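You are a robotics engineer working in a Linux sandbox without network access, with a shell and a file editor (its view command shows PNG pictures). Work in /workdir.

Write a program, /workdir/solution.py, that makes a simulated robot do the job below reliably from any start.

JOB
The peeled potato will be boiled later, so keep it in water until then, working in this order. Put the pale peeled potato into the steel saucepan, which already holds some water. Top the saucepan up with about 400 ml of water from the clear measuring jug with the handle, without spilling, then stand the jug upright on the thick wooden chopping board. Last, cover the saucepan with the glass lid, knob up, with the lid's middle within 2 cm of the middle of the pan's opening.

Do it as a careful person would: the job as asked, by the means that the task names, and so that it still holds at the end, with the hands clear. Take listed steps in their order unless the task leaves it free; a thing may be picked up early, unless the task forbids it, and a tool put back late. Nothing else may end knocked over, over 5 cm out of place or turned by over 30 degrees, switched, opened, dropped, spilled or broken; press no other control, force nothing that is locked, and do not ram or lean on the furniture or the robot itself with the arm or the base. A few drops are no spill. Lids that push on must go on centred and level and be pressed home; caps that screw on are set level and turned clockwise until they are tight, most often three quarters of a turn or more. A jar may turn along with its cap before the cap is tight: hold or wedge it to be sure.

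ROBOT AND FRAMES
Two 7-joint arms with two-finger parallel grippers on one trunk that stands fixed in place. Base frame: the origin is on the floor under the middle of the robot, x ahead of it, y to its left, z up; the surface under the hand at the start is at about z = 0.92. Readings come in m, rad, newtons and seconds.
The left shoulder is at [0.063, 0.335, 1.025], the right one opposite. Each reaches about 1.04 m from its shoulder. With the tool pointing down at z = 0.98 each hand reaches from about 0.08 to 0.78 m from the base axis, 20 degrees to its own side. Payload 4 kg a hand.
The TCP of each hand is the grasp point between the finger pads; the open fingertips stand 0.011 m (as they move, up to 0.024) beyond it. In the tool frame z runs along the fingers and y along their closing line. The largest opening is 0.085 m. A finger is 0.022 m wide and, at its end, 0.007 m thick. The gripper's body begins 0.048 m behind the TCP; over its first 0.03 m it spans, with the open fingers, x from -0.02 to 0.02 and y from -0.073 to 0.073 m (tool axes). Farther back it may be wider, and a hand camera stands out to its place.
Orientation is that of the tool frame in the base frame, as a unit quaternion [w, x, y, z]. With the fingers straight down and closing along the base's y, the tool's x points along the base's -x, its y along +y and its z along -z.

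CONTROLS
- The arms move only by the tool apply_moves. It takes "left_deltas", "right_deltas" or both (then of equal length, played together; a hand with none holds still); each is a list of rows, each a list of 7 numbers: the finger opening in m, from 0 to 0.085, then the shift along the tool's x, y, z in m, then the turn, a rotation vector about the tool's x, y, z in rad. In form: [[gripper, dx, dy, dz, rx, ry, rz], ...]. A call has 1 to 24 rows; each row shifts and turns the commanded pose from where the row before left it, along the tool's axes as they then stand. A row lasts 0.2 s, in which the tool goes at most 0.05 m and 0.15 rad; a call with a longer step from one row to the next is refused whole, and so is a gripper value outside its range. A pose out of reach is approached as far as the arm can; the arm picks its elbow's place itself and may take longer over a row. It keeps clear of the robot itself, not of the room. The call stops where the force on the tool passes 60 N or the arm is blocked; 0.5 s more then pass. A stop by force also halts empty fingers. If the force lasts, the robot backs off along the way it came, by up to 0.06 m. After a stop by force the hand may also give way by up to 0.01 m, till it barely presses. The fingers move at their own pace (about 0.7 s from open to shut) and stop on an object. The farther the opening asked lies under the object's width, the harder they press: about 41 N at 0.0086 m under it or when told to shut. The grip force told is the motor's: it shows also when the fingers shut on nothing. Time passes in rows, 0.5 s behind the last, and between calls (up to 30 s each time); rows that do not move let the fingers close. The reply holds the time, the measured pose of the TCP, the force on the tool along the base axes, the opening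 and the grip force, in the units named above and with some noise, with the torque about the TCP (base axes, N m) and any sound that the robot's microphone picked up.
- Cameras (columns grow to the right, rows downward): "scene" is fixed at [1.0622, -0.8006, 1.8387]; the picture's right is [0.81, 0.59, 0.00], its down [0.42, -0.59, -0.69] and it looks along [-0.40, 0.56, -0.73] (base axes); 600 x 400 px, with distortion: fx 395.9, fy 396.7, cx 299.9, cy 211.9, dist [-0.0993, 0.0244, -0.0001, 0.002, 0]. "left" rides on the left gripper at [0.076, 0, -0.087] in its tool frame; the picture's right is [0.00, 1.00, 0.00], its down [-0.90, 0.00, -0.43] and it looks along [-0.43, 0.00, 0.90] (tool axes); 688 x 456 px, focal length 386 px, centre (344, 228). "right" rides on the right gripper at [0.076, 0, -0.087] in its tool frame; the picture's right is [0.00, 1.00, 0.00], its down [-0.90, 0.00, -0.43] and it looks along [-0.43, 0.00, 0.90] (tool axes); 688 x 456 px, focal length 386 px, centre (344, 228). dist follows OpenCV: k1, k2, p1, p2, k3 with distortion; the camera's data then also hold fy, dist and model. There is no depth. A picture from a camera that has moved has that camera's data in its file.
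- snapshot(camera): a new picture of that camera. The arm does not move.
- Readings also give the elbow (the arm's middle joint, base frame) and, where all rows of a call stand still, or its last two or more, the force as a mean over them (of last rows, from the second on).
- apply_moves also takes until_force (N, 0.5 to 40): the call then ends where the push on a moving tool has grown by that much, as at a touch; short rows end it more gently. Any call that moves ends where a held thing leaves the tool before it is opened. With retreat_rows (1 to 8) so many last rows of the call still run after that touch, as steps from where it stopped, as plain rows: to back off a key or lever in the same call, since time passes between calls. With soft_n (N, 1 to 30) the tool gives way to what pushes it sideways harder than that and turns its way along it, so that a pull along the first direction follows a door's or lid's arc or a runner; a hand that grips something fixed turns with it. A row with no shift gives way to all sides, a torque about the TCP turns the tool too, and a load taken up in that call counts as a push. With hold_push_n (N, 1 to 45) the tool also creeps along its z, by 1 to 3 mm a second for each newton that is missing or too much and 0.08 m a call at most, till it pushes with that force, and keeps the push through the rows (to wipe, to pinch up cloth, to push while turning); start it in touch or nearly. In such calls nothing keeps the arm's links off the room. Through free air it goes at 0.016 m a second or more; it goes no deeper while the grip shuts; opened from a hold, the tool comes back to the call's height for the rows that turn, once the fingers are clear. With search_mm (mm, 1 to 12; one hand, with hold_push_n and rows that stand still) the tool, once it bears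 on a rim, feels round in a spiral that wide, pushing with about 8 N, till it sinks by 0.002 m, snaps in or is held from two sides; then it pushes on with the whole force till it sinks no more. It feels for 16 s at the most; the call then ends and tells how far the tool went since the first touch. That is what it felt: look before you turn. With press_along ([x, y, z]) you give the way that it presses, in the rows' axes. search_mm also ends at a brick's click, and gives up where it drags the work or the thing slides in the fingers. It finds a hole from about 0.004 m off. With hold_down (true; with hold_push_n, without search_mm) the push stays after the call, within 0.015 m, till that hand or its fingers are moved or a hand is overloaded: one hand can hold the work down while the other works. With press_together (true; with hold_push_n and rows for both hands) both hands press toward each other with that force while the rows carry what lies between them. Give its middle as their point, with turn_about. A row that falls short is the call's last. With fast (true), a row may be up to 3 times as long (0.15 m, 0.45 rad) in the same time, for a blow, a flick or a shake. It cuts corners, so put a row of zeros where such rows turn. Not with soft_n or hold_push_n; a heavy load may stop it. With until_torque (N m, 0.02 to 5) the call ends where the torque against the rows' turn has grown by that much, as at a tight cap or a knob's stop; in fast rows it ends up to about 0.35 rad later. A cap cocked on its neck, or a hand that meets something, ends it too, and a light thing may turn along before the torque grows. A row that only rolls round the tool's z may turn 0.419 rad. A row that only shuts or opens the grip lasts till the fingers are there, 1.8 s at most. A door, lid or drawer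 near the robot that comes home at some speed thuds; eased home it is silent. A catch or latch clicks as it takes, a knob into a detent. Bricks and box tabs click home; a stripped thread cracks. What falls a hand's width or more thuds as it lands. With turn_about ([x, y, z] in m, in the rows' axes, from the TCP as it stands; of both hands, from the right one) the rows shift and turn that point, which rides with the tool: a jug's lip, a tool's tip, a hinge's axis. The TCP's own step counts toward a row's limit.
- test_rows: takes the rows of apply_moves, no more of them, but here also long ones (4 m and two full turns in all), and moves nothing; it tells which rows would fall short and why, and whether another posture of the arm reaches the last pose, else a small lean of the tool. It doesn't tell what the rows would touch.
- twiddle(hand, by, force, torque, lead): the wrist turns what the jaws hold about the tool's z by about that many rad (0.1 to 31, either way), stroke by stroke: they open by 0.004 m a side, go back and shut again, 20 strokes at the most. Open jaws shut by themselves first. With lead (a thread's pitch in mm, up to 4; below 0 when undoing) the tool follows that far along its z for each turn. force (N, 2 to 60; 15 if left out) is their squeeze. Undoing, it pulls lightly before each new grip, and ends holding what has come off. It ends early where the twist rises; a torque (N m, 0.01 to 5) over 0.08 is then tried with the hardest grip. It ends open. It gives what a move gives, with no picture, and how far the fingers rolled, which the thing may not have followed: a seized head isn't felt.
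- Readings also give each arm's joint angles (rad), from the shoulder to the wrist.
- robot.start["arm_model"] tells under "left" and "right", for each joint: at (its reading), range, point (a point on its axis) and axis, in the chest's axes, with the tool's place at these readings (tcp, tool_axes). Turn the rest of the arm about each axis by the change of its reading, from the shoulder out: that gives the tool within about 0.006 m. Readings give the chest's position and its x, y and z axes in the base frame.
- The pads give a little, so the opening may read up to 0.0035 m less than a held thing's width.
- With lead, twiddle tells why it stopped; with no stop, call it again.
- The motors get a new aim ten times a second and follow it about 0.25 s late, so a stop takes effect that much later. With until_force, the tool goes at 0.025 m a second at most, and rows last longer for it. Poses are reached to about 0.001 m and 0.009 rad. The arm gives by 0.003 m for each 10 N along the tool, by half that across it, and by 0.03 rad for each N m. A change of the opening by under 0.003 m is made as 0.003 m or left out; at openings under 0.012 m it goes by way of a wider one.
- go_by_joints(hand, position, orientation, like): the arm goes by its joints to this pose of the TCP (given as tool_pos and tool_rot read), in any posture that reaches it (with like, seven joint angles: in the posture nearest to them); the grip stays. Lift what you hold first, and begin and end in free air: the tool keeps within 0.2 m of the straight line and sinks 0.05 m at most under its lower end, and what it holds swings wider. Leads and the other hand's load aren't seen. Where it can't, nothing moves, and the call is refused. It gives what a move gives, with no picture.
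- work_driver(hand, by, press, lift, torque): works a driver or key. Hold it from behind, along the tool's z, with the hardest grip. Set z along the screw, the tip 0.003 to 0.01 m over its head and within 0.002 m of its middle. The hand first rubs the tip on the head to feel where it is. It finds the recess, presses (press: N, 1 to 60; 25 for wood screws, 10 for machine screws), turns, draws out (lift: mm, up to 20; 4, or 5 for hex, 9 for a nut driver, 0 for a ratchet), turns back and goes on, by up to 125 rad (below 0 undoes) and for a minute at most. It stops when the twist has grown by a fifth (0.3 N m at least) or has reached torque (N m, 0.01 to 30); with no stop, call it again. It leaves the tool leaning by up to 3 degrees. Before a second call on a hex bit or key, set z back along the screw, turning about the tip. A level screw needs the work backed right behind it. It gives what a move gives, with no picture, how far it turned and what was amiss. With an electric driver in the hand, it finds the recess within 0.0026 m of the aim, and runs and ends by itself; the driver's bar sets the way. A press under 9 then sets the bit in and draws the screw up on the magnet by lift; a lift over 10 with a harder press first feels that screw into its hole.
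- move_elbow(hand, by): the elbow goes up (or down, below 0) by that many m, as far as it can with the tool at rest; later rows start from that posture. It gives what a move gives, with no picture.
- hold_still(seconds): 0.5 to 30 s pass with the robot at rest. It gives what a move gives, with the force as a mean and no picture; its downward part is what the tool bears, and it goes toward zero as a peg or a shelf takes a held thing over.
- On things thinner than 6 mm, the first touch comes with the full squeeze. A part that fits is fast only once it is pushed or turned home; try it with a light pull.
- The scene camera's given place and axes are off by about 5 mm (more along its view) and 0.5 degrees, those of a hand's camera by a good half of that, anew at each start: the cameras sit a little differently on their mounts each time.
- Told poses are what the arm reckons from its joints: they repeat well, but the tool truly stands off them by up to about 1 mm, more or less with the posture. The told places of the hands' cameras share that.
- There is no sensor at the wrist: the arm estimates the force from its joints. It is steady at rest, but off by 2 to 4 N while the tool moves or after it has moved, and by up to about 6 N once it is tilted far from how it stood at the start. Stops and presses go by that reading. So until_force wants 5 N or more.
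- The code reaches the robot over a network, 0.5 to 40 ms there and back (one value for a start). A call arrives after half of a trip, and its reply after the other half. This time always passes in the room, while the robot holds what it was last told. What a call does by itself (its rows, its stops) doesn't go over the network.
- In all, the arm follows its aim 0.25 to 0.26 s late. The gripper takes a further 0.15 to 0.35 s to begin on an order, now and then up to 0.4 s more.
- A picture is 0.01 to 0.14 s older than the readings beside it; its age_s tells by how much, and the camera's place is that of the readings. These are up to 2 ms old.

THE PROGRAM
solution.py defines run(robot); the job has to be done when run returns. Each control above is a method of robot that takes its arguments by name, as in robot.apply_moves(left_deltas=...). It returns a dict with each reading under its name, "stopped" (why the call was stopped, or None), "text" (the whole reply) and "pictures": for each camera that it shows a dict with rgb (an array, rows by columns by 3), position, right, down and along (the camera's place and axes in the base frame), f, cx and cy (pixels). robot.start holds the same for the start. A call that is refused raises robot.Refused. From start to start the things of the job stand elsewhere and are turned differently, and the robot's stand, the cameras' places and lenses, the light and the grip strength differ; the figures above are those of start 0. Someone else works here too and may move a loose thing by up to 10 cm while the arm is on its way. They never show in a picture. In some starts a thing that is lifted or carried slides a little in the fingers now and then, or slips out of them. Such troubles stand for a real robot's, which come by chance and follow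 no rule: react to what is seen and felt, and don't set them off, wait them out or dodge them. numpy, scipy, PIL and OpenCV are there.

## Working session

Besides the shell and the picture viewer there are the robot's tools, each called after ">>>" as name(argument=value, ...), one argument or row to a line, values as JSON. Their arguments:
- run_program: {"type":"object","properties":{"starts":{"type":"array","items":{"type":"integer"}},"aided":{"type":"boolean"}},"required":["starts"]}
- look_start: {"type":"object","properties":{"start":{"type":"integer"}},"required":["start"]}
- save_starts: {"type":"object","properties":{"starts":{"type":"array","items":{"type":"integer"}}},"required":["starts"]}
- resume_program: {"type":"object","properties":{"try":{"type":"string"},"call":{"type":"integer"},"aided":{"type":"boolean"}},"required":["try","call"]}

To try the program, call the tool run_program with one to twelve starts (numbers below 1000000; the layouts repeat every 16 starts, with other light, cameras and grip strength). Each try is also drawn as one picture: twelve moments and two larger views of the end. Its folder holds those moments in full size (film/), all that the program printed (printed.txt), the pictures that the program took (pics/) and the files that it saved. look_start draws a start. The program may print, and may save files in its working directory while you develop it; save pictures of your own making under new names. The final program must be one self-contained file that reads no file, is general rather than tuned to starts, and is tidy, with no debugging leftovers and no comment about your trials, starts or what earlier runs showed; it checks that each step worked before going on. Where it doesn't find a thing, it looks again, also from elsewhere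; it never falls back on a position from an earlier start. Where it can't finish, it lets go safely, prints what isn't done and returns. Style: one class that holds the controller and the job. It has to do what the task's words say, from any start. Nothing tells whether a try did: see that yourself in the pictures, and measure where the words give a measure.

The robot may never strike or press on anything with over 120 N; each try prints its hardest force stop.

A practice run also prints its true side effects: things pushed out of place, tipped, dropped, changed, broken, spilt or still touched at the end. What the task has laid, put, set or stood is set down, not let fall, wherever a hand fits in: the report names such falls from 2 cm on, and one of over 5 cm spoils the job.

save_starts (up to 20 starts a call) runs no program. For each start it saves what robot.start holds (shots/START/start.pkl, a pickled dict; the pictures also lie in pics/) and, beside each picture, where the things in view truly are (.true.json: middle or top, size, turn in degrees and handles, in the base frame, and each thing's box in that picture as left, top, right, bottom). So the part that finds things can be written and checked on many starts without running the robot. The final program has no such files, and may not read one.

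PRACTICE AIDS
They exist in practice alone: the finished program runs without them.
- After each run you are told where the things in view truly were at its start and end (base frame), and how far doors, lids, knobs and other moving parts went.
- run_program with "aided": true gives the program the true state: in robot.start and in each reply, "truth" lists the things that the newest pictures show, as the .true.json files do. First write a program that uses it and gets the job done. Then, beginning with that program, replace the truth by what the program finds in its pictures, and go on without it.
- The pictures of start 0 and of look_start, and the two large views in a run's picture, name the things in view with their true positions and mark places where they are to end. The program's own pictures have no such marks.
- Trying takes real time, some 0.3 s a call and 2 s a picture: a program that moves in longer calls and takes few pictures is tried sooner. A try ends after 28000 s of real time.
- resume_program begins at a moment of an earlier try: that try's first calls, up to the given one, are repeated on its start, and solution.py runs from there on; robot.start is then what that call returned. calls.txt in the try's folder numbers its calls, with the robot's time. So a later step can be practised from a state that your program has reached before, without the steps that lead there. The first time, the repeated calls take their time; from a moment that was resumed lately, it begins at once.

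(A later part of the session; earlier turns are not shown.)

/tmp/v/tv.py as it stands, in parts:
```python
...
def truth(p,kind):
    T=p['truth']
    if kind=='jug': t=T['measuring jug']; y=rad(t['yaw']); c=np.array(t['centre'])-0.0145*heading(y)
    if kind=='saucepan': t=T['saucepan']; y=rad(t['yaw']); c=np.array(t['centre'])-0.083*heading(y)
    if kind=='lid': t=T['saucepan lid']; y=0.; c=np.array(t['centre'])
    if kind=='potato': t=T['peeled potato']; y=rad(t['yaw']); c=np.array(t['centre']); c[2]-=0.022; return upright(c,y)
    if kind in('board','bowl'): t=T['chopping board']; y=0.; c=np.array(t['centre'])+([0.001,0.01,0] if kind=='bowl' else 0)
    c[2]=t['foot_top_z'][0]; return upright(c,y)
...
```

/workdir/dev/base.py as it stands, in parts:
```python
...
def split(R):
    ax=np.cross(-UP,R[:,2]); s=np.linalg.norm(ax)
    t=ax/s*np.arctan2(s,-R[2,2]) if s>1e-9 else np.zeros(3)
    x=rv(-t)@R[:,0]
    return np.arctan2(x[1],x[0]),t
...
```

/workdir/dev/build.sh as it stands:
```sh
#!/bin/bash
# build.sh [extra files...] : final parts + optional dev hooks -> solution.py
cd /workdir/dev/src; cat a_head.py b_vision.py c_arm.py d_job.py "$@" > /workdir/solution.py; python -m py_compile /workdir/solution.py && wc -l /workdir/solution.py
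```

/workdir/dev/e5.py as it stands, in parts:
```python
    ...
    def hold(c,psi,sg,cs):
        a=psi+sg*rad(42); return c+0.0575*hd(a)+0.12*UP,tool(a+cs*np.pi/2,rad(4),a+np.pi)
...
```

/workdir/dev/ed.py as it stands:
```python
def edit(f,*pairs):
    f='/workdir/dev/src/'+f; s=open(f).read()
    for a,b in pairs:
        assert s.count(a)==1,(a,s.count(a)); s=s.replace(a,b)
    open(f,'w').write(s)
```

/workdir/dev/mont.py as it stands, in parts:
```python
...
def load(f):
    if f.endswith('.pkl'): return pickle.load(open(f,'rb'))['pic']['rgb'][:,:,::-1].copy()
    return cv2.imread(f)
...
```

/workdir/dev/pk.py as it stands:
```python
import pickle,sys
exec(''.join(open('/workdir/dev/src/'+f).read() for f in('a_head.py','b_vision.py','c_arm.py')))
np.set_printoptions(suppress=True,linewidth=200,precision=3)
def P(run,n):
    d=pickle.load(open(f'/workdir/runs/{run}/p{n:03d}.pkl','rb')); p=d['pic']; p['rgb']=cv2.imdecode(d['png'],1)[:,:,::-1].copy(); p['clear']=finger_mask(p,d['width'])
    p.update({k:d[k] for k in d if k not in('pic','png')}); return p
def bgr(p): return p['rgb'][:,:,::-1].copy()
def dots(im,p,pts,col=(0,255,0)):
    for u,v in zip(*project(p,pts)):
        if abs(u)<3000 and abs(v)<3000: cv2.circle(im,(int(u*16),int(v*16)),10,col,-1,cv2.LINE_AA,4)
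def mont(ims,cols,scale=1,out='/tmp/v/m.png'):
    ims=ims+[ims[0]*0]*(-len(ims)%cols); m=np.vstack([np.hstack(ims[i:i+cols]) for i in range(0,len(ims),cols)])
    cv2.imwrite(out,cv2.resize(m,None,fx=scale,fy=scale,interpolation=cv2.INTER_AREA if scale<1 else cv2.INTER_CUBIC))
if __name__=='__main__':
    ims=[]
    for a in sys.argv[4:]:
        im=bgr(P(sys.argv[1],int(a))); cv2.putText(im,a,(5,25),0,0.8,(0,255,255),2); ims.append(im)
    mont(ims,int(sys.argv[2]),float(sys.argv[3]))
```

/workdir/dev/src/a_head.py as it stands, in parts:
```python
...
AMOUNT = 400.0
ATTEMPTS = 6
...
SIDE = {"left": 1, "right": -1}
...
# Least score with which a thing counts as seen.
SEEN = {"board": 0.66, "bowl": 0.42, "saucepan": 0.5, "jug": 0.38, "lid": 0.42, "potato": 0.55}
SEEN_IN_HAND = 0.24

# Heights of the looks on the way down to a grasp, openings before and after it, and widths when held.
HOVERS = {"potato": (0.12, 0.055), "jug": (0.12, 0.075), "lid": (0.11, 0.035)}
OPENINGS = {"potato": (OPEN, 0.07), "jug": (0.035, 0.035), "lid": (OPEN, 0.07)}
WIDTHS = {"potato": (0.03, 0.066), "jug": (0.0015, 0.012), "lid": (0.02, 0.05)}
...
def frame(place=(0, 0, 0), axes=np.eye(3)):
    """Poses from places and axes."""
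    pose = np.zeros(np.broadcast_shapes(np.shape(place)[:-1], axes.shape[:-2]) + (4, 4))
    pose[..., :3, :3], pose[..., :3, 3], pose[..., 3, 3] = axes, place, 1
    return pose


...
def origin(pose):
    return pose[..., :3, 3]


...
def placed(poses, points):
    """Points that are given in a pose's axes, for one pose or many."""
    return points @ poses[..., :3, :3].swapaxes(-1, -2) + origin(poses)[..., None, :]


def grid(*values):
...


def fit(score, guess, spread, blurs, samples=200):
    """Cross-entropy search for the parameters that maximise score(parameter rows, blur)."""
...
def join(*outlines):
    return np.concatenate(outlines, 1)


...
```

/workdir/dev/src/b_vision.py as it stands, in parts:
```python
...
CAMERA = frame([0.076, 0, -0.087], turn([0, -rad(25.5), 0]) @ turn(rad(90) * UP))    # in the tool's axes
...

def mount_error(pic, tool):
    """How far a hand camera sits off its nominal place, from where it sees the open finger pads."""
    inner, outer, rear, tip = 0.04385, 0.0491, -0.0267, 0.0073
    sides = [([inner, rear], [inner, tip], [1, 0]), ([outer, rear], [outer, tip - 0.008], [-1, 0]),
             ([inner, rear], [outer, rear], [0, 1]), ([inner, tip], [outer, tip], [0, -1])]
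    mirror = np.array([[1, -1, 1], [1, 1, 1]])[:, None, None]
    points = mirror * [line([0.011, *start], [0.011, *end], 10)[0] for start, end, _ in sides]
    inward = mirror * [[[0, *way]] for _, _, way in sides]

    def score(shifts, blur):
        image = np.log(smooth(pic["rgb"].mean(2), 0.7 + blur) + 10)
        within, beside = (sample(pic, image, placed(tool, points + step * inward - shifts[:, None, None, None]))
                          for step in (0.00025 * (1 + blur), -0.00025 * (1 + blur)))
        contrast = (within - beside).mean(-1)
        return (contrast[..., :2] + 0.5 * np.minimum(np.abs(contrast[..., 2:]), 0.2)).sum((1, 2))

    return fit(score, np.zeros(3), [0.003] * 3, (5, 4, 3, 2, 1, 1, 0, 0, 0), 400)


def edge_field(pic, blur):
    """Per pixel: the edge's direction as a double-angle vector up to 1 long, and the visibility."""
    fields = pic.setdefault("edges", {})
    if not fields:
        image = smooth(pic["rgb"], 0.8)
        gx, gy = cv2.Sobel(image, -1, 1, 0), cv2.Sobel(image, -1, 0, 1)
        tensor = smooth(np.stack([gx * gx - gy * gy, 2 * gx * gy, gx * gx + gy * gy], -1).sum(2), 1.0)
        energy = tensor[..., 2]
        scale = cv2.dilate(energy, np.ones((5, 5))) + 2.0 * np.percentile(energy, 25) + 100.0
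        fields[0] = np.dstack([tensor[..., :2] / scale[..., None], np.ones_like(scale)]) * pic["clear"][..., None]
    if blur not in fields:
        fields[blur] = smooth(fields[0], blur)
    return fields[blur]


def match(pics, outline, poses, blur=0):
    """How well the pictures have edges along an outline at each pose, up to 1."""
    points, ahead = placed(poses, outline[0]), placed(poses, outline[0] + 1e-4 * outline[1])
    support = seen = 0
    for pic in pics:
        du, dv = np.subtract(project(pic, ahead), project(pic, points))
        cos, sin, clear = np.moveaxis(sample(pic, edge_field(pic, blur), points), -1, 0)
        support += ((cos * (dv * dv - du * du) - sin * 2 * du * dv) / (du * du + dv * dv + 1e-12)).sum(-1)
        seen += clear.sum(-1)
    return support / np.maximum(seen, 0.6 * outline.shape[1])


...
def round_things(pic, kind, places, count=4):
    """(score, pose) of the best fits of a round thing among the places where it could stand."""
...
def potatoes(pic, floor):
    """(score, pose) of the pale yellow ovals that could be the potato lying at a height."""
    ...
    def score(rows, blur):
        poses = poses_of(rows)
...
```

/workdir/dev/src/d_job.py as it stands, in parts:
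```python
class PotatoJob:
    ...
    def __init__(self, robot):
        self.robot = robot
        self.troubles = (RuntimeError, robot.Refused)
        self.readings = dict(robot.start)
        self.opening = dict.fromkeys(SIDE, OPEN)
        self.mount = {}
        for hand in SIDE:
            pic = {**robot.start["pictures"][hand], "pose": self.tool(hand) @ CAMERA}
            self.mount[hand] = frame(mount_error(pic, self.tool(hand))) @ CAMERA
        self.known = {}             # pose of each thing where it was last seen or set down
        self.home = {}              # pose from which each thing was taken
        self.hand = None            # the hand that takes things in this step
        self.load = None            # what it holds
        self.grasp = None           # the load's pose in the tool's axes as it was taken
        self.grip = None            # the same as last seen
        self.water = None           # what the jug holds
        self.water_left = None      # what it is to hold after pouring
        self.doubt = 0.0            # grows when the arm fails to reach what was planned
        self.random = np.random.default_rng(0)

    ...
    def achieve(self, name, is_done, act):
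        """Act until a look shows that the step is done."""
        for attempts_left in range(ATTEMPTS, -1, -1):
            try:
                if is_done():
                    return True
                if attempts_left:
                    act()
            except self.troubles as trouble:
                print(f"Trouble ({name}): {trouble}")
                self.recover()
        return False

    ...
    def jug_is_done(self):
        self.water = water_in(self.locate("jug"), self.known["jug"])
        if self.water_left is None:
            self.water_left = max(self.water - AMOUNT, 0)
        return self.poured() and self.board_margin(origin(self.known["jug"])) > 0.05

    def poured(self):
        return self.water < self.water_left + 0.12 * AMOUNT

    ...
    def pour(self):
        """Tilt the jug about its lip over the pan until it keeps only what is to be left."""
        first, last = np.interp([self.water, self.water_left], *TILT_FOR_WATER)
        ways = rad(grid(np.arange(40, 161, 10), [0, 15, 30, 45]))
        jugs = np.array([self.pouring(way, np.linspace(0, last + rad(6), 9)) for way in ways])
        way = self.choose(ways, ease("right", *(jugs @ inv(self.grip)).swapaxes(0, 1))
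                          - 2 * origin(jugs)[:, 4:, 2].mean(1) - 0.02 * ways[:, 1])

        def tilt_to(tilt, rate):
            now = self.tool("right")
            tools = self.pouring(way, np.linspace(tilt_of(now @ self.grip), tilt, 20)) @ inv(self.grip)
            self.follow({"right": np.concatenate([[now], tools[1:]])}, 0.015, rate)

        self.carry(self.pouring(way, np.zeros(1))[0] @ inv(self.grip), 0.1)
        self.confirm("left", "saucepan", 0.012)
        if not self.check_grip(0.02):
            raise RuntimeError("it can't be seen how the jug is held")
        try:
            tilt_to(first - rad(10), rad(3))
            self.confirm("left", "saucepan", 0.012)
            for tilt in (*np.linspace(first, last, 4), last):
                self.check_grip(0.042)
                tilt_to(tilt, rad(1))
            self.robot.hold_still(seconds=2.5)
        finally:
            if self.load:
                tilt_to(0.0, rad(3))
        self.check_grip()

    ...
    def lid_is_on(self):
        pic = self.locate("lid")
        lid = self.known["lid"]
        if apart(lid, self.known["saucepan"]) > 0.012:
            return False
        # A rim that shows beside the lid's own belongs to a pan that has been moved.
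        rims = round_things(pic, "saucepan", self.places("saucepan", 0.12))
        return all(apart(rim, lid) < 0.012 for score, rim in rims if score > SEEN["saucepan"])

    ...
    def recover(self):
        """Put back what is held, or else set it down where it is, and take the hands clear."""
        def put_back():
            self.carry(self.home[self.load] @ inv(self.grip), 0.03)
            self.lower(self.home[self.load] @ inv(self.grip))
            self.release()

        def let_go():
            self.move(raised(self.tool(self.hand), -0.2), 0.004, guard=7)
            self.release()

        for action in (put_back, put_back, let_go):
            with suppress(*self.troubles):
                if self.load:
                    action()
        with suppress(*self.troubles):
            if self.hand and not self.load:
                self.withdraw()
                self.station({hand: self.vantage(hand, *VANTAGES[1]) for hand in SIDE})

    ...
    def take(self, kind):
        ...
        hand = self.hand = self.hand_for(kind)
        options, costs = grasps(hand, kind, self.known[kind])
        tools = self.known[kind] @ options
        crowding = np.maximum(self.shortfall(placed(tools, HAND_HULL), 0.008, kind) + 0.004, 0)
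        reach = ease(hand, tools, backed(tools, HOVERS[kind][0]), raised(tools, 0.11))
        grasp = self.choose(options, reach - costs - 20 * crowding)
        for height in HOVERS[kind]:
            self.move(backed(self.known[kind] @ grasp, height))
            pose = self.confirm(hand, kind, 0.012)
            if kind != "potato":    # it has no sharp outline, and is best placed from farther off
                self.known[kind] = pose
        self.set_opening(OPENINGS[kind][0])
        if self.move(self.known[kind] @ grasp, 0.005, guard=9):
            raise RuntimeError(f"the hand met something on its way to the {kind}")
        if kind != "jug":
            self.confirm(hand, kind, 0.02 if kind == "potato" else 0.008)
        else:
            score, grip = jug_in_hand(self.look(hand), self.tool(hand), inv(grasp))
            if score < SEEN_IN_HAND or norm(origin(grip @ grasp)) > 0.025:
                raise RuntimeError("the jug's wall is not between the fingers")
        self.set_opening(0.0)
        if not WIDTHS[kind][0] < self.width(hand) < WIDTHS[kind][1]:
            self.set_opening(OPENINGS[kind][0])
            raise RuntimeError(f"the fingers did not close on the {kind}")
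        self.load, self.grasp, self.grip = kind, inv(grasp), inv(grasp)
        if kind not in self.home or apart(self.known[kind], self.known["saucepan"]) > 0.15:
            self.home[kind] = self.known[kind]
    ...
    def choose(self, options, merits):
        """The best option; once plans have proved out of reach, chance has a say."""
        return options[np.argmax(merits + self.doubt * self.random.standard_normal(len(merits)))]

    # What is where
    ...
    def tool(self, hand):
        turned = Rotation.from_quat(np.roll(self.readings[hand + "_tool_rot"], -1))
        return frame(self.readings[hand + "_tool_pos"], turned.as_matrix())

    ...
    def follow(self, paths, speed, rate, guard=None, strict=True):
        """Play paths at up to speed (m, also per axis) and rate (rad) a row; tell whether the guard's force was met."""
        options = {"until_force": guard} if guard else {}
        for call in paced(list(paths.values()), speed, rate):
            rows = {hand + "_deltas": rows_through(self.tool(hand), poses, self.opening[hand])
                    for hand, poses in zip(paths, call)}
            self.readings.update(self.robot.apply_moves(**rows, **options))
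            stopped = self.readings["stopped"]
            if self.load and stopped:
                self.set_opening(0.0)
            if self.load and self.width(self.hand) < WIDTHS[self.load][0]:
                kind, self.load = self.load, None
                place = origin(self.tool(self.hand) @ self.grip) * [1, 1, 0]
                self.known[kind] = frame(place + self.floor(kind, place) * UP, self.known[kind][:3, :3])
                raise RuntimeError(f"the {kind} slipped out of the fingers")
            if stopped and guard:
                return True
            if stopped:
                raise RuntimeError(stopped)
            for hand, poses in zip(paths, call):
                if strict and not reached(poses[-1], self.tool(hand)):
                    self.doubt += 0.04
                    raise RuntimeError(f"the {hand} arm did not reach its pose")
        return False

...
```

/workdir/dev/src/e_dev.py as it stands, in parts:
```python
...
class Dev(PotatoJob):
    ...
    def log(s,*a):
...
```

View /tmp/v/m.png

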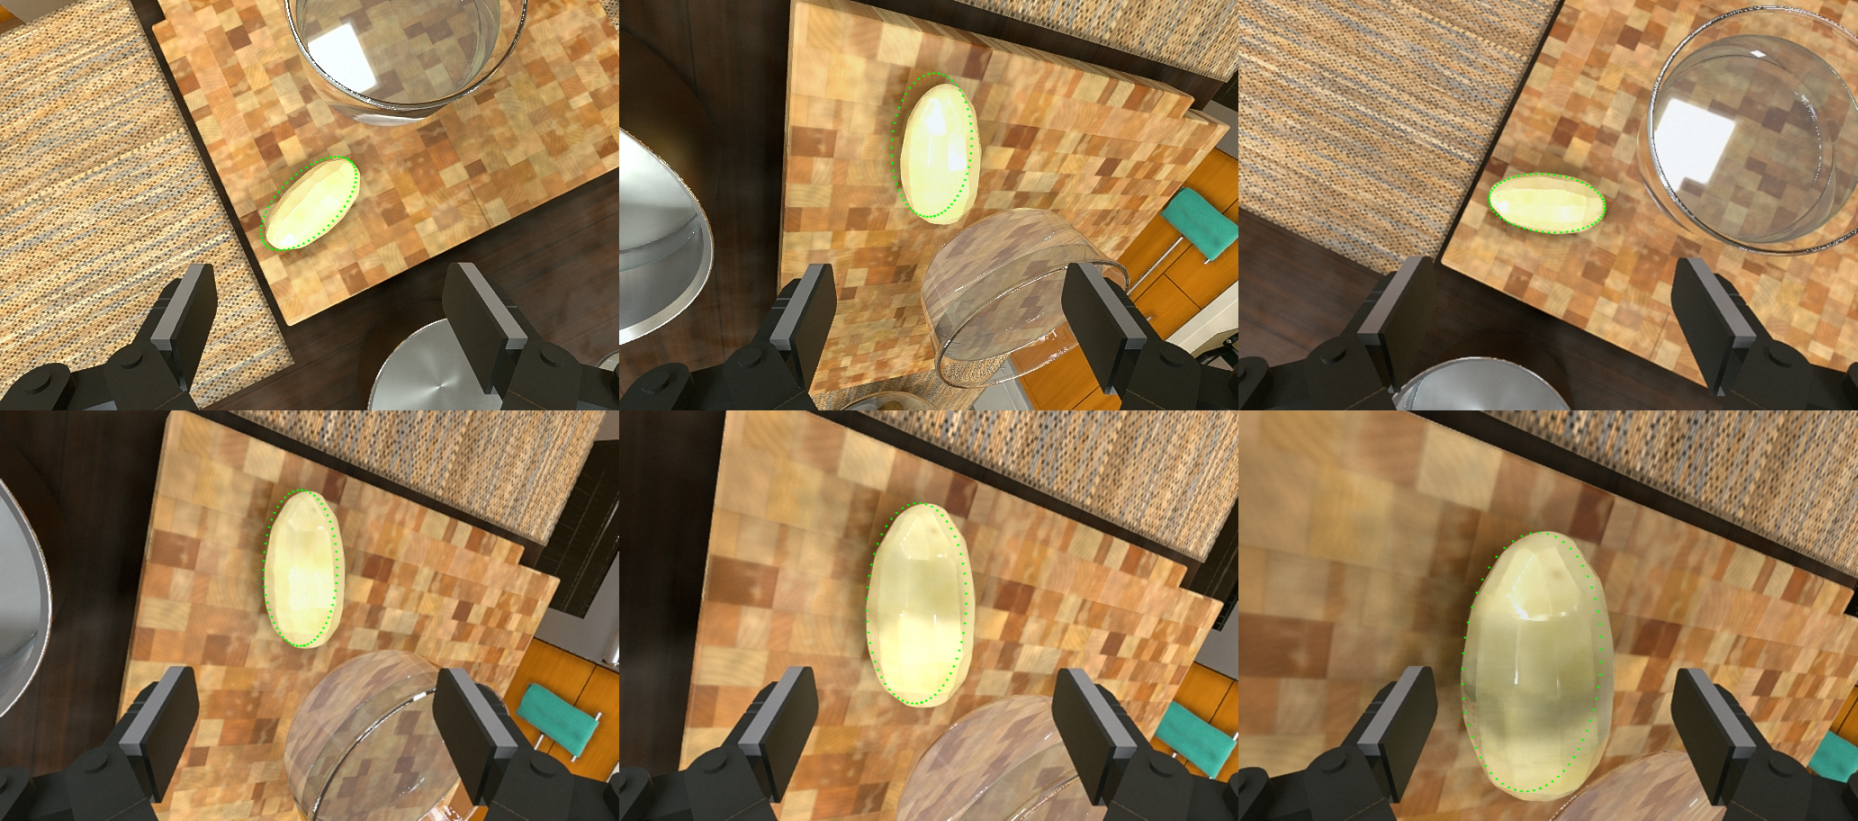

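```bash
cd /workdir; grep -E "spot" runs/016_start14/log.txt | head -8 | cut -c1-200; cat > /tmp/v/t12.py <<'EOF'
import sys; sys.path.insert(0,'/workdir/dev')
from pk import *
ims=[]
for k in (14,6,1,5,7,8,9,10,11,12,13,15):
    out=[]
    for n in (1,2):
        p=P(f'016_start{k}',n); m=inv(p['tool'])@p['pose']@inv(CAMERA)
        alt=[]
        for j in (n,n+2):
            q=P(f'016_start{k}',j); q['pose']=q['tool']@CAMERA; alt.append(np.round(mount_error(q,q['tool'])*1000,1))
        out.append(f"{np.round(origin(m)*1000,1)} alt {alt[0]} {alt[1]}")
        if k in(14,6) :
            im=bgr(p); inner, outer, rear, tip = 0.04385, 0.0491, -0.0267, 0.0073
            for s in(1,-1):
                c=np.array([[0.011,s*inner,rear],[0.011,s*outer,rear],[0.011,s*outer,tip],[0.011,s*inner,tip]])
                for a,b in zip(c,np.roll(c,1,0)): dots(im,p,placed(p['tool'],np.linspace(a,b,8)))
            ims.append(im[270:,100:590])
    print(k,' | '.join(out))
mont(ims,2,2)
EOF
python /tmp/v/t12.py
```

```text
   9.4 p004 spot board None score 0.94/0.55 [0.8579, -0.1307, 0.92] yaw 0.2 tilt 0.0 | true [0.859, -0.128] foot 0.92 yaw -90.0 tilt 0
   9.4 p004 spot bowl None score 0.51/0.33 [0.8583, -0.1201, 0.92] yaw 0.0 tilt 0.0 
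   9.4 p004 spot saucepan None score 0.86/0.32 [0.5188, -0.0206, 0.92] yaw 48.0 tilt 0.0 | true [0.52, -0.02] foot 0.92 yaw 180.0 tilt 0
   9.4 p004 spot jug None score 0.64/0.43 [0.4157, -0.2034, 0.92] yaw -167.3 tilt 0.0 | true [0.4162, -0.203] foot 0.92 yaw -168.0 tilt 0
   9.4 p004 spot lid None score 0.60/0.34 [0.3728, 0.4625, 0.92] yaw 0.0 tilt 0.0 | true [0.377, 0.472] foot 0.92 yaw 95.0 tilt 0
   9.4 p004 spot potato None score 0.93/0.13 [0.7392, 0.0167, 0.96] yaw 107.3 tilt 0.0 | true [0.74, 0.019] foot 0.949 yaw -71.0 tilt 25
  16.6 p005 spot saucepan 0.14 score 0.92/0.26 [0.5193, -0.0209, 0.92] yaw -178.0 tilt 0.0 | true [0.52, -0.02] foot 0.92 yaw 180.0 tilt 0
  19.9 p006 spot potato 0.14 score 0.93/0.30 [0.7362, 0.0152, 0.96] yaw 107.3 tilt 0.0 | true [0.74, 0.019] foot 0.949 yaw -71.0 tilt 25
14 [-1.5 -2.7  3.2] alt [-1.5 -2.6  3. ] [-1.5 -2.7  3.2] | [1.2 2.3 0.4] alt [1.2 2.3 0.2] [1.2 2.3 0.3]
6 [-1.8  1.1  3.3] alt [-1.8  1.1  3.2] [-1.8  1.1  3.5] | [ 0.3 -2.  -2.6] alt [ 0.3 -2.  -2.7] [ 0.3 -2.  -2.1]
1 [ 1.4  1.  -1.8] alt [ 1.5  1.  -1.6] [ 1.4  1.  -1.8] | [ 1.6 -0.8 -1.7] alt [ 1.6 -0.8 -1.7] [ 1.6 -0.8 -1.7]
5 [1.8 2.4 0.1] alt [1.8 2.4 0.1] [ 1.8  2.4 -0.3] | [-1.1  0.3  0.4] alt [-1.1  0.3  0.8] [-1.1  0.3  0.5]
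7 [-2.6 -1.8  4.2] alt [-2.6 -1.8  4.2] [-2.6 -1.8  4. ] | [ 2.3 -1.5  2.6] alt [ 2.4 -1.5  2.4] [ 2.3 -1.5  2.5]
8 [-4.5  1.4  2.8] alt [-4.5  1.4  2.8] [-4.5  1.4  2.8] | [0.3 1.8 3.9] alt [0.3 1.8 4. ] [0.3 1.8 3.9]
9 [ 1.5 -3.6 -2.8] alt [ 1.5 -3.6 -2.8] [ 1.5 -3.6 -2.8] | [-0.7  1.2 -4. ] alt [-0.7  1.1 -4. ] [-0.7  1.1 -4. ]
10 [ 3.3 -0.2  0.4] alt [ 3.3 -0.2  0.4] [ 3.3 -0.2  0.5] | [-1.8 -0.5  2.9] alt [-1.8 -0.5  2.4] [-1.8 -0.5  2.9]
11 [-0.6  3.8  0.3] alt [-0.6  3.8  0.3] [-0.6  3.8  0.4] | [-0.7 -1.6 -4.3] alt [-0.6 -1.6 -4.3] [-0.7 -1.6 -4.4]
12 [-1.1  0.7  0.2] alt [-1.1  0.7  0.3] [-1.1  0.7  0.1] | [1.3 1.6 5.4] alt [1.3 1.6 5.1] [1.3 1.6 5.1]
13 [ 0.4 -1.7  2.6] alt [ 0.4 -1.7  2.5] [ 0.4 -1.7  2.7] | [-0.2 -0.8 -0.1] alt [-0.2 -0.8 -0.1] [-0.2 -0.8 -0.1]
15 [ 1.9  0.4 -1.6] alt [ 1.9  0.4 -1.6] [ 1.9  0.4 -1.6] | [-2.4  0.4 -1.6] alt [-2.4  0.4 -1.5] [-2.5  0.4 -1.5]
```

View /tmp/v/m.png

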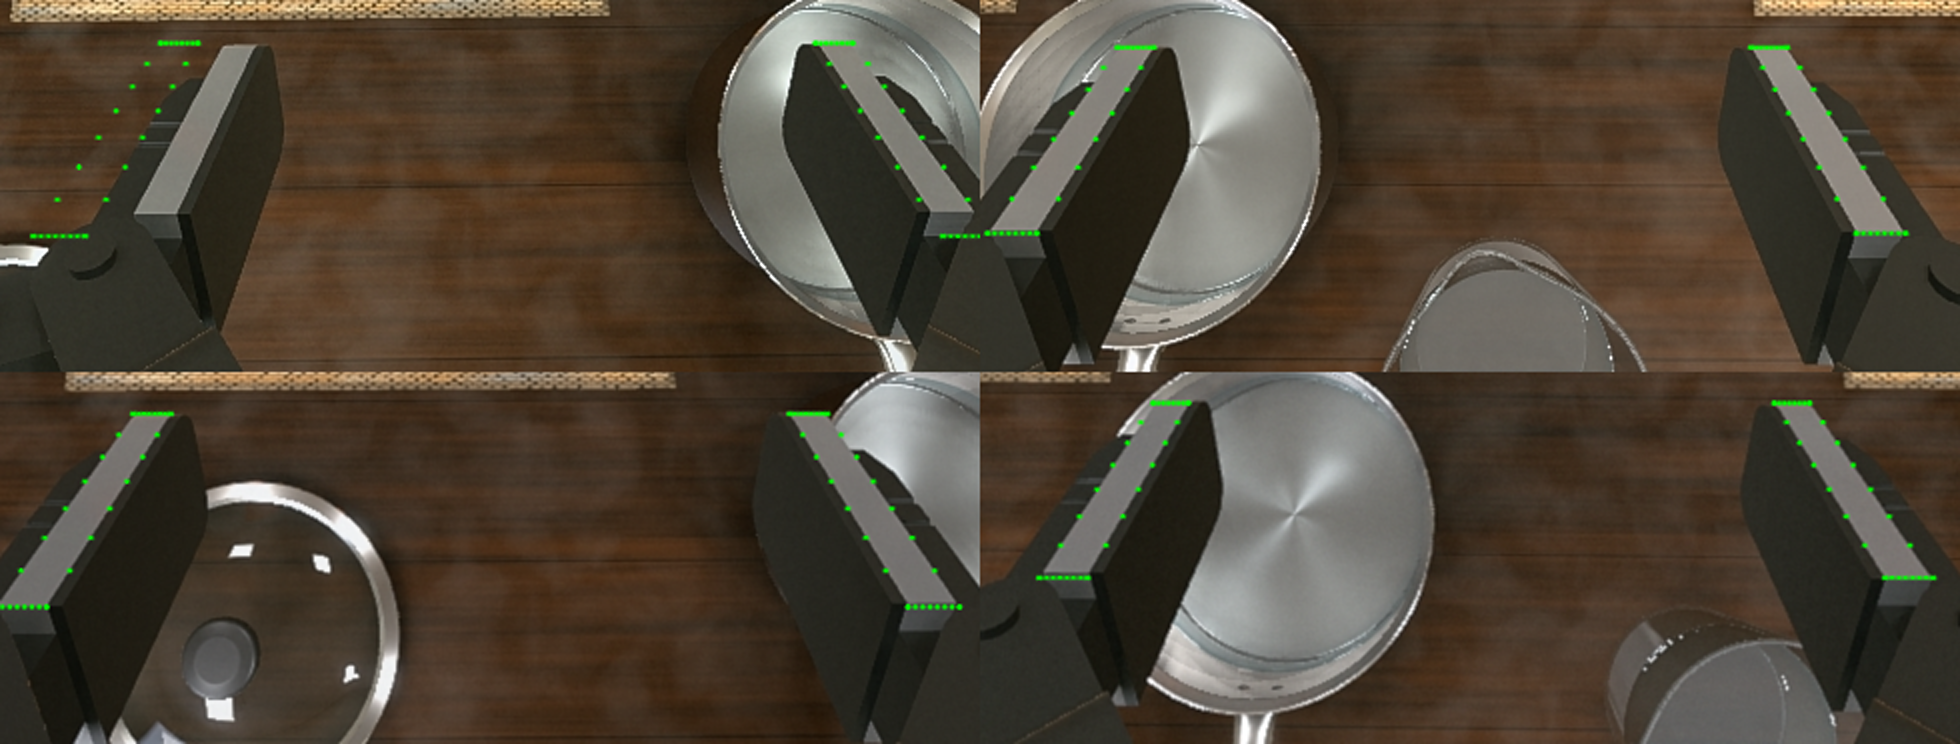

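```bash
cd /workdir/dev; python - <<'EOF'
from ed import edit
edit('b_vision.py',('''    return fit(score, np.zeros(3), [0.003] * 3, (5, 4, 3, 2, 1, 1, 0, 0, 0), 400)
''','''    starts = grid(*[np.linspace(-0.012, 0.012, 21)] * 3)
    fits = np.array([fit(score, start, [0.0008] * 3, (2, 1, 1, 0, 0, 0))
                     for start in starts[np.argsort(-score(starts, 3))[:4]]])
    return fits[np.argmax(score(fits, 0))]
'''))
EOF
cat > /tmp/v/t13.py <<'EOF'
import sys,glob,time; sys.path.insert(0,'/workdir/dev')
from pk import *
src=open('/workdir/dev/src/b_vision.py').read()
a=src.index('def mount_error'); b=src.index('def edge_field')
exec(src[a:b].replace('def mount_error','def me2').replace('return fits[np.argmax(score(fits, 0))]','return fits[np.argmax(score(fits, 0))],score(fits,0)'))
for d in sorted(glob.glob('/workdir/shots/*'),key=lambda s:int(s.split('/')[-1])):
    st=pickle.load(open(d+'/start.pkl','rb')); out=[]
    for h in SIDE:
        T=frame(st[h+'_tool_pos'],Rotation.from_quat(np.roll(st[h+'_tool_rot'],-1)).as_matrix())
        t0=time.time(); m,s=me2({**st['pictures'][h],'pose':T@CAMERA},T); out.append(f"{np.round(m*1000,1)} {np.round(s,1)}")
    print(d.split('/')[-1],*out,'%.1f'%(time.time()-t0))
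EOF
python /tmp/v/t13.py
```

```text
0 [3.8 0.6 0.3] [2.3 2.3 2.2 2.3] [1.4 1.2 1.1] [2.9 2.9 2.9 2.9] 0.2
1 [ 1.4  1.  -1.8] [2.5 2.5 2.5 2.5] [ 1.6 -0.8 -1.7] [2.2 2.2 2.2 2.2] 0.2
2 [ 0.5 -0.5  5.2] [2.8 2.8 2.8 2.8] [ 4.3 -3.3 -0.9] [2.5 2.5 2.5 2.5] 0.2
3 [ 1.6  1.  -3.3] [3.1 3.1 3.1 3.1] [ 0.7  3.9 -2.3] [2.1 2.1 2.1 2.1] 0.2
4 [ 1.4 -2.3 -1.4] [3.1 3.1 3.1 3.1] [ 0.  -2.8  1.8] [3.  3.  2.9 3. ] 0.2
5 [1.8 2.4 0.1] [3.1 3.1 3.1 3.1] [-1.1  0.3  0.6] [2.9 2.9 2.9 2.9] 0.2
6 [-1.8  1.1  3.2] [2.9 2.9 2.9 2.8] [ 0.3 -2.  -2.6] [2.6 2.6 2.6 2.6] 0.2
7 [-2.6 -1.8  4. ] [2.9 2.9 2.9 2.9] [ 2.4 -1.5  2.4] [3.1 3.2 3.2 3.2] 0.2
8 [-4.5  1.4  2.7] [3.1 3.1 3.1 3.1] [0.3 1.8 4. ] [2.5 2.5 2.5 2.5] 0.2
9 [ 1.5 -3.6 -2.8] [2.7 2.7 2.7 2.7] [-0.7  1.1 -4. ] [2.8 2.8 2.8 2.8] 0.2
10 [ 3.3 -0.2  0.3] [3.3 3.3 3.3 3.3] [-1.9 -0.5  2.9] [2.4 2.4 2.4 2.4] 0.2
11 [-0.6  3.8  0.3] [3.2 3.3 3.3 3.3] [-0.7 -1.6 -4.3] [2.3 2.3 2.3 2.3] 0.2
12 [-1.1  0.7  0.2] [2.7 2.7 2.7 2.7] [1.3 1.6 5.4] [3.  3.  3.  2.9] 0.2
13 [ 0.4 -1.7  2.5] [3.4 3.4 3.3 3.4] [-0.2 -0.8 -0.1] [2.6 2.6 2.6 2.6] 0.2
14 [ 4.9 -7.7 -5.6] [2.9 2.9 2.9 2.9] [1.2 2.3 0.4] [3. 3. 3. 3.] 0.2
15 [ 1.9  0.4 -1.7] [2.8 2.8 2.8 2.8] [-2.4  0.4 -1.6] [2.7 2.7 2.7 2.7] 0.2
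```

>>> save_starts(
  starts=[100,101,102,103,104,105,106,107,108,109,110,111,112,113,114,115,116,117,118,119],
)

```text
shots/100: start.pkl, pics/000_scene.true.json, pics/000_right.true.json, pics/000_left.true.json
shots/101: start.pkl, pics/000_scene.true.json, pics/000_right.true.json, pics/000_left.true.json
shots/102: start.pkl, pics/000_scene.true.json, pics/000_right.true.json, pics/000_left.true.json
shots/103: start.pkl, pics/000_scene.true.json, pics/000_right.true.json, pics/000_left.true.json
shots/104: start.pkl, pics/000_scene.true.json, pics/000_right.true.json, pics/000_left.true.json
shots/105: start.pkl, pics/000_scene.true.json, pics/000_right.true.json, pics/000_left.true.json
shots/106: start.pkl, pics/000_scene.true.json, pics/000_right.true.json, pics/000_left.true.json
shots/107: start.pkl, pics/000_scene.true.json, pics/000_right.true.json, pics/000_left.true.json
shots/108: start.pkl, pics/000_scene.true.json, pics/000_right.true.json, pics/000_left.true.json
shots/109: start.pkl, pics/000_scene.true.json, pics/000_right.true.json, pics/000_left.true.json
shots/110: start.pkl, pics/000_scene.true.json, pics/000_right.true.json, pics/000_left.true.json
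shots/111: start.pkl, pics/000_scene.true.json, pics/000_right.true.json, pics/000_left.true.json
shots/112: start.pkl, pics/000_scene.true.json, pics/000_right.true.json, pics/000_left.true.json
shots/113: start.pkl, pics/000_scene.true.json, pics/000_right.true.json, pics/000_left.true.json
shots/114: start.pkl, pics/000_scene.true.json, pics/000_right.true.json, pics/000_left.true.json
shots/115: start.pkl, pics/000_scene.true.json, pics/000_right.true.json, pics/000_left.true.json
shots/116: start.pkl, pics/000_scene.true.json, pics/000_right.true.json, pics/000_left.true.json
shots/117: start.pkl, pics/000_scene.true.json, pics/000_right.true.json, pics/000_left.true.json
shots/118: start.pkl, pics/000_scene.true.json, pics/000_right.true.json, pics/000_left.true.json
shots/119: start.pkl, pics/000_scene.true.json, pics/000_right.true.json, pics/000_left.true.json
```

```bash
cd /workdir; python /tmp/v/t13.py | tail -20; cat > /tmp/v/t14.py <<'EOF'
import sys; sys.path.insert(0,'/workdir/dev')
from pk import *
run='016_start14'; p=P(run,1); p['pose']=p['tool']@CAMERA; M=frame(mount_error(p,p['tool']))@CAMERA; print(p['f'],p['cx'],p['cy'],[k for k in p])
print(p['position'],origin(p['pose']),p['along'],p['pose'][:3,2])
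for name,m in(('nominal',CAMERA),('new',M)):
  for n,kind in((5,'saucepan'),(6,'potato'),(7,'potato'),(3,'lid')):
    p=P(run,n); p['pose']=p['tool']@m
    if kind=='potato': s,T=max(potatoes(p,0.96),key=lambda x:x[0]); t=[0.74,0.019]
    else:
        t={'saucepan':[0.52,-0.02],'lid':[0.377,0.472]}[kind]; s,T=max(round_things(p,kind,grid(t[0]+np.arange(-.03,.03,.004),t[1]+np.arange(-.03,.03,.004),0.92)),key=lambda x:x[0])
    print(name,n,kind,'%.2f'%s,(origin(T)[:2]-t)*1000)
EOF
python /tmp/v/t14.py
```

```text
100 [-0.9 -0.9 -2.5] [2.6 2.6 2.6 2.6] [-0.4  0.7  0.1] [3.3 3.3 3.4 3.3] 0.3
101 [-0.2  0.2  2. ] [3.2 3.2 3.2 3.2] [ 0.  -0.9  3.4] [3.1 3.1 3.1 3.1] 0.3
102 [-1.6 -2.3 -0. ] [2.4 2.4 2.4 2.4] [-0.2 -1.6  3.1] [2.9 2.9 2.9 2.9] 0.3
103 [ 0.8 -1.2  2.7] [3.2 3.2 3.2 3.2] [ 3.4 -0.2 -3.7] [2.9 2.9 3.  2.9] 0.3
104 [-2.1 -1.6  5.3] [3.3 3.3 3.4 3.3] [-1.3  0.8 -0.9] [2.4 2.3 2.3 2.4] 0.3
105 [-1.2  1.9  1.6] [3.  3.1 3.  3.1] [ 3.8 -1.9 -2.2] [2.8 2.8 2.8 2.8] 0.3
106 [-3.3  2.1  6. ] [2.9 2.9 2.9 2.9] [ 1.2 -0.9  1. ] [3.2 3.2 3.2 3.2] 0.3
107 [-0.4  2.6  0.4] [3.1 3.3 3.3 3.3] [-3.1  0.3  6.6] [3. 3. 3. 3.] 0.3
108 [ 0.5 -3.5 -0.6] [2.5 2.5 2.6 2.6] [ 2.5 -0.7 -0.2] [3.3 3.3 3.3 3.3] 0.3
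109 [-2.6  2.   1.6] [3.3 3.3 3.3 3.3] [ 0.6  0.1 -2.4] [3. 3. 3. 3.] 0.3
110 [-2.1  1.6 -2. ] [2.6 2.6 2.6 2.6] [ 1.6  0.3 -0.4] [2.7 2.7 2.7 2.7] 0.3
111 [ 1.4  1.4 -1.2] [2.4 2.4 2.4 2.4] [-1.5 -2.  -2.8] [3.1 3.1 3.1 3.1] 0.3
112 [-1.8  0.8 -2. ] [2.6 2.6 2.6 2.6] [-0.8  1.2  4.1] [2.9 2.9 2.9 2.9] 0.4
113 [-3.1  0.2  1.9] [2.9 3.  3.  3. ] [-0.7 -1.   1.6] [3.1 3.1 3.1 3.1] 0.3
114 [ 5.7 -2.1  0.2] [2.5 2.5 2.5 2.5] [ 1.7  2.3 -1.2] [2.5 2.5 2.5 2.5] 0.3
115 [-0.4 -0.1  4.5] [2.5 2.5 2.5 2.5] [-1.9 -0.3  5.2] [2.7 2.7 2.7 2.7] 0.3
116 [ 2.6  1.6 -1.4] [3. 3. 3. 3.] [-1.7  2.3  1.6] [2.8 2.8 2.8 2.8] 0.3
117 [ 0.9 -1.5 -1.5] [2.8 2.8 2.8 2.8] [ 0.9 -0.   4.7] [3.2 3.2 3.2 3.2] 0.3
118 [-0.7 -2.5 -3.3] [2.4 2.3 2.4 2.4] [-2.3 -0.5 -3. ] [2.4 2.4 2.4 2.4] 0.3
119 [ 0.5 -1.  -0.5] [2.5 2.5 2.4 2.5] [-1.   2.5  1.4] [2.7 2.7 2.7 2.7] 0.3
386.1 344.0 228.0 ['position', 'right', 'down', 'along', 'f', 'cx', 'cy', 'age_s', 'pose', 'rgb', 'clear', 'tool', 'width', 'truth', 'known', 'grasp', 'hand']
[0.551 0.179 1.417] [0.55  0.179 1.419] [ 0.225 -0.004 -0.974] [ 0.226 -0.003 -0.974]
nominal 5 saucepan 0.83 [-2.983  0.291]
nominal 6 potato 0.95 [-5.047 -6.393]
nominal 7 potato 0.97 [12.136 -6.513]
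nominal 3 lid 0.66 [ -4.038 -10.658]
new 5 saucepan 0.42 [-3.748  6.496]
new 6 potato 0.97 [-0.213 -0.341]
new 7 potato 0.96 [ 2.893 -3.756]
new 3 lid 0.65 [-1.527  0.142]
```

```bash
cd /workdir; cat > /tmp/v/stats.py <<'EOF'
import re,glob,sys,collections,numpy as np
S=collections.defaultdict(list)
for pat in sys.argv[1:]:
  for f in sorted(glob.glob(f'/workdir/runs/{pat}_start*/log.txt')):
    step=0; cnt=collections.Counter(); run=f.split('/')[-2]
    for l in open(f):
        if 'STEP' in l: step+=1
        if 'RECOVER Run' in l: cnt[step,'bad']=1
        m=re.search(r'p(\d+) spot (\w+) (\S+) score ([\d.-]+)/([\d.-]+) (None|\[([^\]]*)\] yaw (\S+))(?:.*true \[([^\]]*)\] foot \S+ yaw (\S+))?',l)
        if not m or cnt[step,'bad']: continue
        k=(step,m[2],m[3]); cnt[k]+=1
        e=np.nan; ey=np.nan
        if m[7] and m[9]:
            e=1000*np.hypot(*(np.array(eval(m[7]))[:2]-eval(m[9]))); per={'potato':180,'board':90}.get(m[2],360); ey=abs((float(m[8])-float(m[10])+per/2)%per-per/2) if m[2]!='lid' else 0
        S[k+(cnt[k],)].append((float(m[4]),float(m[5]),e,ey,run[-7:].strip('_')+':'+m[1]))
for k,v in S.items():
    a=np.array([x[:4] for x in v]); i=a[:,0].argmin(); j=np.nan_to_num(a[:,2]).argmax()
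    print(k,len(v),'min %.2f (%s) med %.2f 2nd max %.2f gap %.2f | err med %.1f max %.1f (%s) yaw max %.0f'%(a[i,0],v[i][4],np.median(a[:,0]),a[:,1].max(),(a[:,0]-a[:,1]).min(),np.median(a[:,2]),a[j,2],v[j][4],a[:,3].max()))
EOF
python /tmp/v/stats.py 013 016
```

```text
(1, 'board', 'None', 1) 16 min 0.86 (start0:004) med 0.92 2nd max 0.61 gap 0.31 | err med 3.0 max 12.0 (start7:004) yaw max 0
(1, 'bowl', 'None', 1) 16 min 0.51 (start14:004) med 0.58 2nd max 0.33 gap 0.18 | err med nan max nan (start0:004) yaw max nan
(1, 'saucepan', 'None', 1) 16 min 0.74 (start12:004) med 0.81 2nd max 0.38 gap 0.37 | err med 1.7 max 3.7 (start13:004) yaw max 157
(1, 'jug', 'None', 1) 16 min 0.50 (start4:004) med 0.61 2nd max 0.43 gap 0.13 | err med 1.6 max 3.7 (start5:004) yaw max 2
(1, 'lid', 'None', 1) 16 min 0.60 (start14:004) med 0.68 2nd max 0.37 gap 0.26 | err med 2.0 max 10.4 (start14:004) yaw max 0
(1, 'potato', 'None', 1) 16 min 0.93 (start14:004) med 0.95 2nd max 0.64 gap 0.31 | err med 2.2 max 5.3 (start10:004) yaw max 2
(2, 'saucepan', '0.14', 1) 16 min 0.87 (start4:005) med 0.92 2nd max 0.28 gap 0.61 | err med 1.3 max 2.5 (start1:005) yaw max 2
(2, 'potato', '0.14', 1) 16 min 0.91 (start4:006) med 0.96 2nd max 0.62 gap 0.29 | err med 1.1 max 5.4 (start14:006) yaw max 2
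(2, 'potato', '0.12', 1) 16 min 0.95 (start11:007) med 0.96 2nd max 0.16 gap 0.81 | err med 3.9 max 11.7 (start14:007) yaw max 1
(2, 'potato', '0.12', 2) 15 min 0.94 (start10:008) med 0.96 2nd max 0.17 gap 0.77 | err med 5.4 max 8.3 (start15:008) yaw max 2
(2, 'potato', '0.12', 3) 15 min 0.82 (start15:009) med 0.87 2nd max 0.16 gap 0.71 | err med 11.9 max 17.0 (start15:009) yaw max 1
(2, 'saucepan', '0.12', 1) 15 min 0.61 (start0:010) med 0.69 2nd max 0.37 gap 0.28 | err med 2.2 max 3.9 (start5:010) yaw max 152
(2, 'saucepan', '0.12', 2) 15 min 0.58 (start0:011) med 0.64 2nd max 0.36 gap 0.22 | err med 2.0 max 3.6 (start5:011) yaw max 152
(2, 'saucepan', '0.14', 2) 15 min 0.89 (start4:012) med 0.94 2nd max 0.30 gap 0.63 | err med 1.1 max 2.5 (start1:012) yaw max 2
(2, 'potato', '0.14', 2) 15 min 0.89 (start13:013) med 0.92 2nd max 0.00 gap 0.89 | err med 2.0 max 4.8 (start15:013) yaw max 1
(3, 'jug', '0.14', 1) 15 min 0.66 (start13:014) med 0.73 2nd max 0.26 gap 0.43 | err med 1.0 max 3.1 (start5:014) yaw max 1
(3, 'board', '0.14', 1) 15 min 0.76 (start11:016) med 0.91 2nd max 0.00 gap 0.76 | err med 4.1 max 12.2 (start7:016) yaw max 1
(3, 'bowl', 'None', 1) 15 min 0.53 (start9:016) med 0.57 2nd max 0.32 gap 0.22 | err med nan max nan (start0:016) yaw max nan
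(3, 'saucepan', '0.14', 1) 15 min 0.89 (start4:017) med 0.94 2nd max 0.31 gap 0.61 | err med 1.2 max 2.8 (start1:017) yaw max 2
(3, 'jug', '0.14', 2) 15 min 0.68 (start4:018) med 0.73 2nd max 0.26 gap 0.45 | err med 0.9 max 2.7 (start5:018) yaw max 1
(3, 'jug', '0.12', 1) 15 min 0.55 (start12:019) med 0.63 2nd max 0.26 gap 0.34 | err med 1.1 max 3.1 (start6:019) yaw max 2
(3, 'jug', '0.12', 2) 15 min 0.52 (start12:020) med 0.59 2nd max 0.27 gap 0.31 | err med 0.8 max 2.2 (start15:020) yaw max 3
(3, 'saucepan', '0.12', 1) 15 min 0.65 (start0:023) med 0.80 2nd max 0.32 gap 0.38 | err med 2.7 max 6.6 (start10:023) yaw max 168
(3, 'saucepan', '0.12', 2) 15 min 0.68 (start0:025) med 0.80 2nd max 0.30 gap 0.42 | err med 2.6 max 6.6 (start10:025) yaw max 168
(3, 'board', '0.12', 1) 15 min 0.85 (start11:032) med 0.91 2nd max 0.52 gap 0.36 | err med 3.9 max 9.7 (start6:032) yaw max 0
(3, 'board', '0.12', 2) 15 min 0.84 (start11:033) med 0.92 2nd max 0.48 gap 0.44 | err med 4.1 max 10.1 (start6:033) yaw max 1
(3, 'jug', '0.14', 3) 15 min 0.51 (start10:035) med 0.56 2nd max 0.34 gap 0.20 | err med 1.4 max 2.4 (start4:035) yaw max 1
(4, 'lid', '0.14', 1) 15 min 0.79 (start0:036) med 0.81 2nd max 0.18 gap 0.61 | err med 1.2 max 2.4 (start1:036) yaw max 0
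(4, 'saucepan', '0.14', 1) 15 min 0.88 (start4:037) med 0.94 2nd max 0.25 gap 0.66 | err med 1.1 max 2.9 (start1:037) yaw max 2
(4, 'lid', '0.14', 2) 15 min 0.79 (start0:038) med 0.81 2nd max 0.16 gap 0.63 | err med 1.4 max 2.8 (start10:038) yaw max 0
(4, 'lid', '0.12', 1) 15 min 0.80 (start6:039) med 0.86 2nd max 0.17 gap 0.68 | err med 1.3 max 2.1 (start1:039) yaw max 0
(4, 'lid', '0.12', 2) 15 min 0.71 (start9:040) med 0.82 2nd max 0.18 gap 0.53 | err med 1.1 max 10.0 (start9:040) yaw max 0
(4, 'lid', '0.12', 3) 11 min 0.61 (start6:041) med 0.72 2nd max 0.22 gap 0.46 | err med 0.7 max 1.3 (start1:041) yaw max 0
(4, 'saucepan', '0.12', 1) 10 min 0.54 (start0:043) med 0.65 2nd max 0.46 gap 0.16 | err med 2.1 max 3.1 (start4:043) yaw max 4
(4, 'lid', '0.14', 3) 10 min 0.64 (start15:045) med 0.67 2nd max 0.16 gap 0.49 | err med 1.4 max 3.1 (start1:045) yaw max 0
```

```bash
cd /workdir/dev; python - <<'EOF'
from ed import edit
edit('a_head.py',('"saucepan": 0.5,','"saucepan": 0.45,'),
('''# Heights of the looks on the way down to a grasp, openings before and after it, and widths when held.
''','''# For each grasp: heights of the looks on the way down, how far off the thing may show in them and from
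# the grasp itself, the fingers' opening before and after, and their width when they hold.
'''),
('''OPENINGS = {''','''LEEWAY = {"potato": (0.018, 0.03), "jug": (0.012, 0.025), "lid": (0.012, 0.008)}
OPENINGS = {'''))
edit('d_job.py',
('''        self.doubt = 0.0            # grows when the arm fails to reach what was planned
''','''        self.pours = 0              # how often it has been tilted all the way to that
        self.troubles = 0           # how often the present step has gone wrong
'''),
('''        self.troubles = (RuntimeError, robot.Refused)''','''        self.faults = (RuntimeError, robot.Refused)'''),
('''        for attempts_left in range(ATTEMPTS, -1, -1):''','''        self.troubles = 0
        for attempts_left in range(ATTEMPTS, -1, -1):'''),
('''            except self.troubles as trouble:
                print(f"Trouble ({name}): {trouble}")
                self.recover()
''','''            except self.faults as fault:
                print(f"Trouble ({name}): {fault}")
                self.recover()
                self.troubles += 1
'''),
('''            with suppress(*self.troubles):
                if self.load:''','''            with suppress(*self.faults):
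                if self.load:'''),
('''        with suppress(*self.troubles):
            if self.hand''','''        with suppress(*self.faults):
            if self.hand'''),
('''                    self.doubt += 0.04
''',''),
('''        """The best option; once plans have proved out of reach, chance has a say."""
        return options[np.argmax(merits + self.doubt * self.random.standard_normal(len(merits)))]
''','''        """The best option or, in a step that keeps going wrong, one of the nearly best."""
        return options[self.random.choice(np.flatnonzero(merits >= merits.max() - 0.03 * max(self.troubles - 1, 0)))]
'''),
('''            pose = self.confirm(hand, kind, 0.012)
''','''            pose = self.confirm(hand, kind, LEEWAY[kind][0])
'''),
('''0.02 if kind == "potato" else 0.008''','LEEWAY[kind][1]'),
('norm(origin(grip @ grasp)) > 0.025','norm(origin(grip @ grasp)) > LEEWAY[kind][1]'),
('''            self.water_left = max(self.water - AMOUNT, 0)
''','''            if self.water < 0.9 * AMOUNT:
                raise RuntimeError("too little water is seen in the jug")
            self.water_left = max(self.water - AMOUNT, 0)
'''),
('''        return self.water < self.water_left + 0.12 * AMOUNT''','''        return self.water < self.water_left + 0.12 * AMOUNT or self.pours > 1'''),
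('''            self.robot.hold_still(seconds=2.5)
''','''            self.robot.hold_still(seconds=2.5)
            self.pours += 1
'''),
('''if score > SEEN["saucepan"])''','''if score > 0.5)'''),
)
EOF
cat > src/x4.py <<'EOF'

class Inj(Dev):
    plan=None; count=0
    def confirm(s,hand,kind,tol):
        if s.load:
            if s.plan is None:
                y=int(round(s.truth['measuring jug']['yaw']))
                s.plan={-168:{'potato':[1],'jug':[2],'lid':[1]},-21:{'potato':[2],'jug':[1,5]},102:{'jug':[3],'lid':[1,2]},95:{'jug':[4]}}[y]; s.cnt=dict(potato=0,jug=0,lid=0); s.y=y
            s.cnt[s.load]+=1
            if s.cnt[s.load] in s.plan.get(s.load,[]): raise RuntimeError('injected at %s %d'%(s.load,s.cnt[s.load]))
        return super().confirm(hand,kind,tol)
    def check_grip(s,*a):
        if a==(0.042,) and s.y==95:
            s.count+=1
            if s.count==3: raise RuntimeError('injected mid pour')
        return super().check_grip(*a)
def run(robot): Inj(robot).run()
EOF
./build.sh e_dev.py x4.py
```

```text
1089 /workdir/solution.py
```

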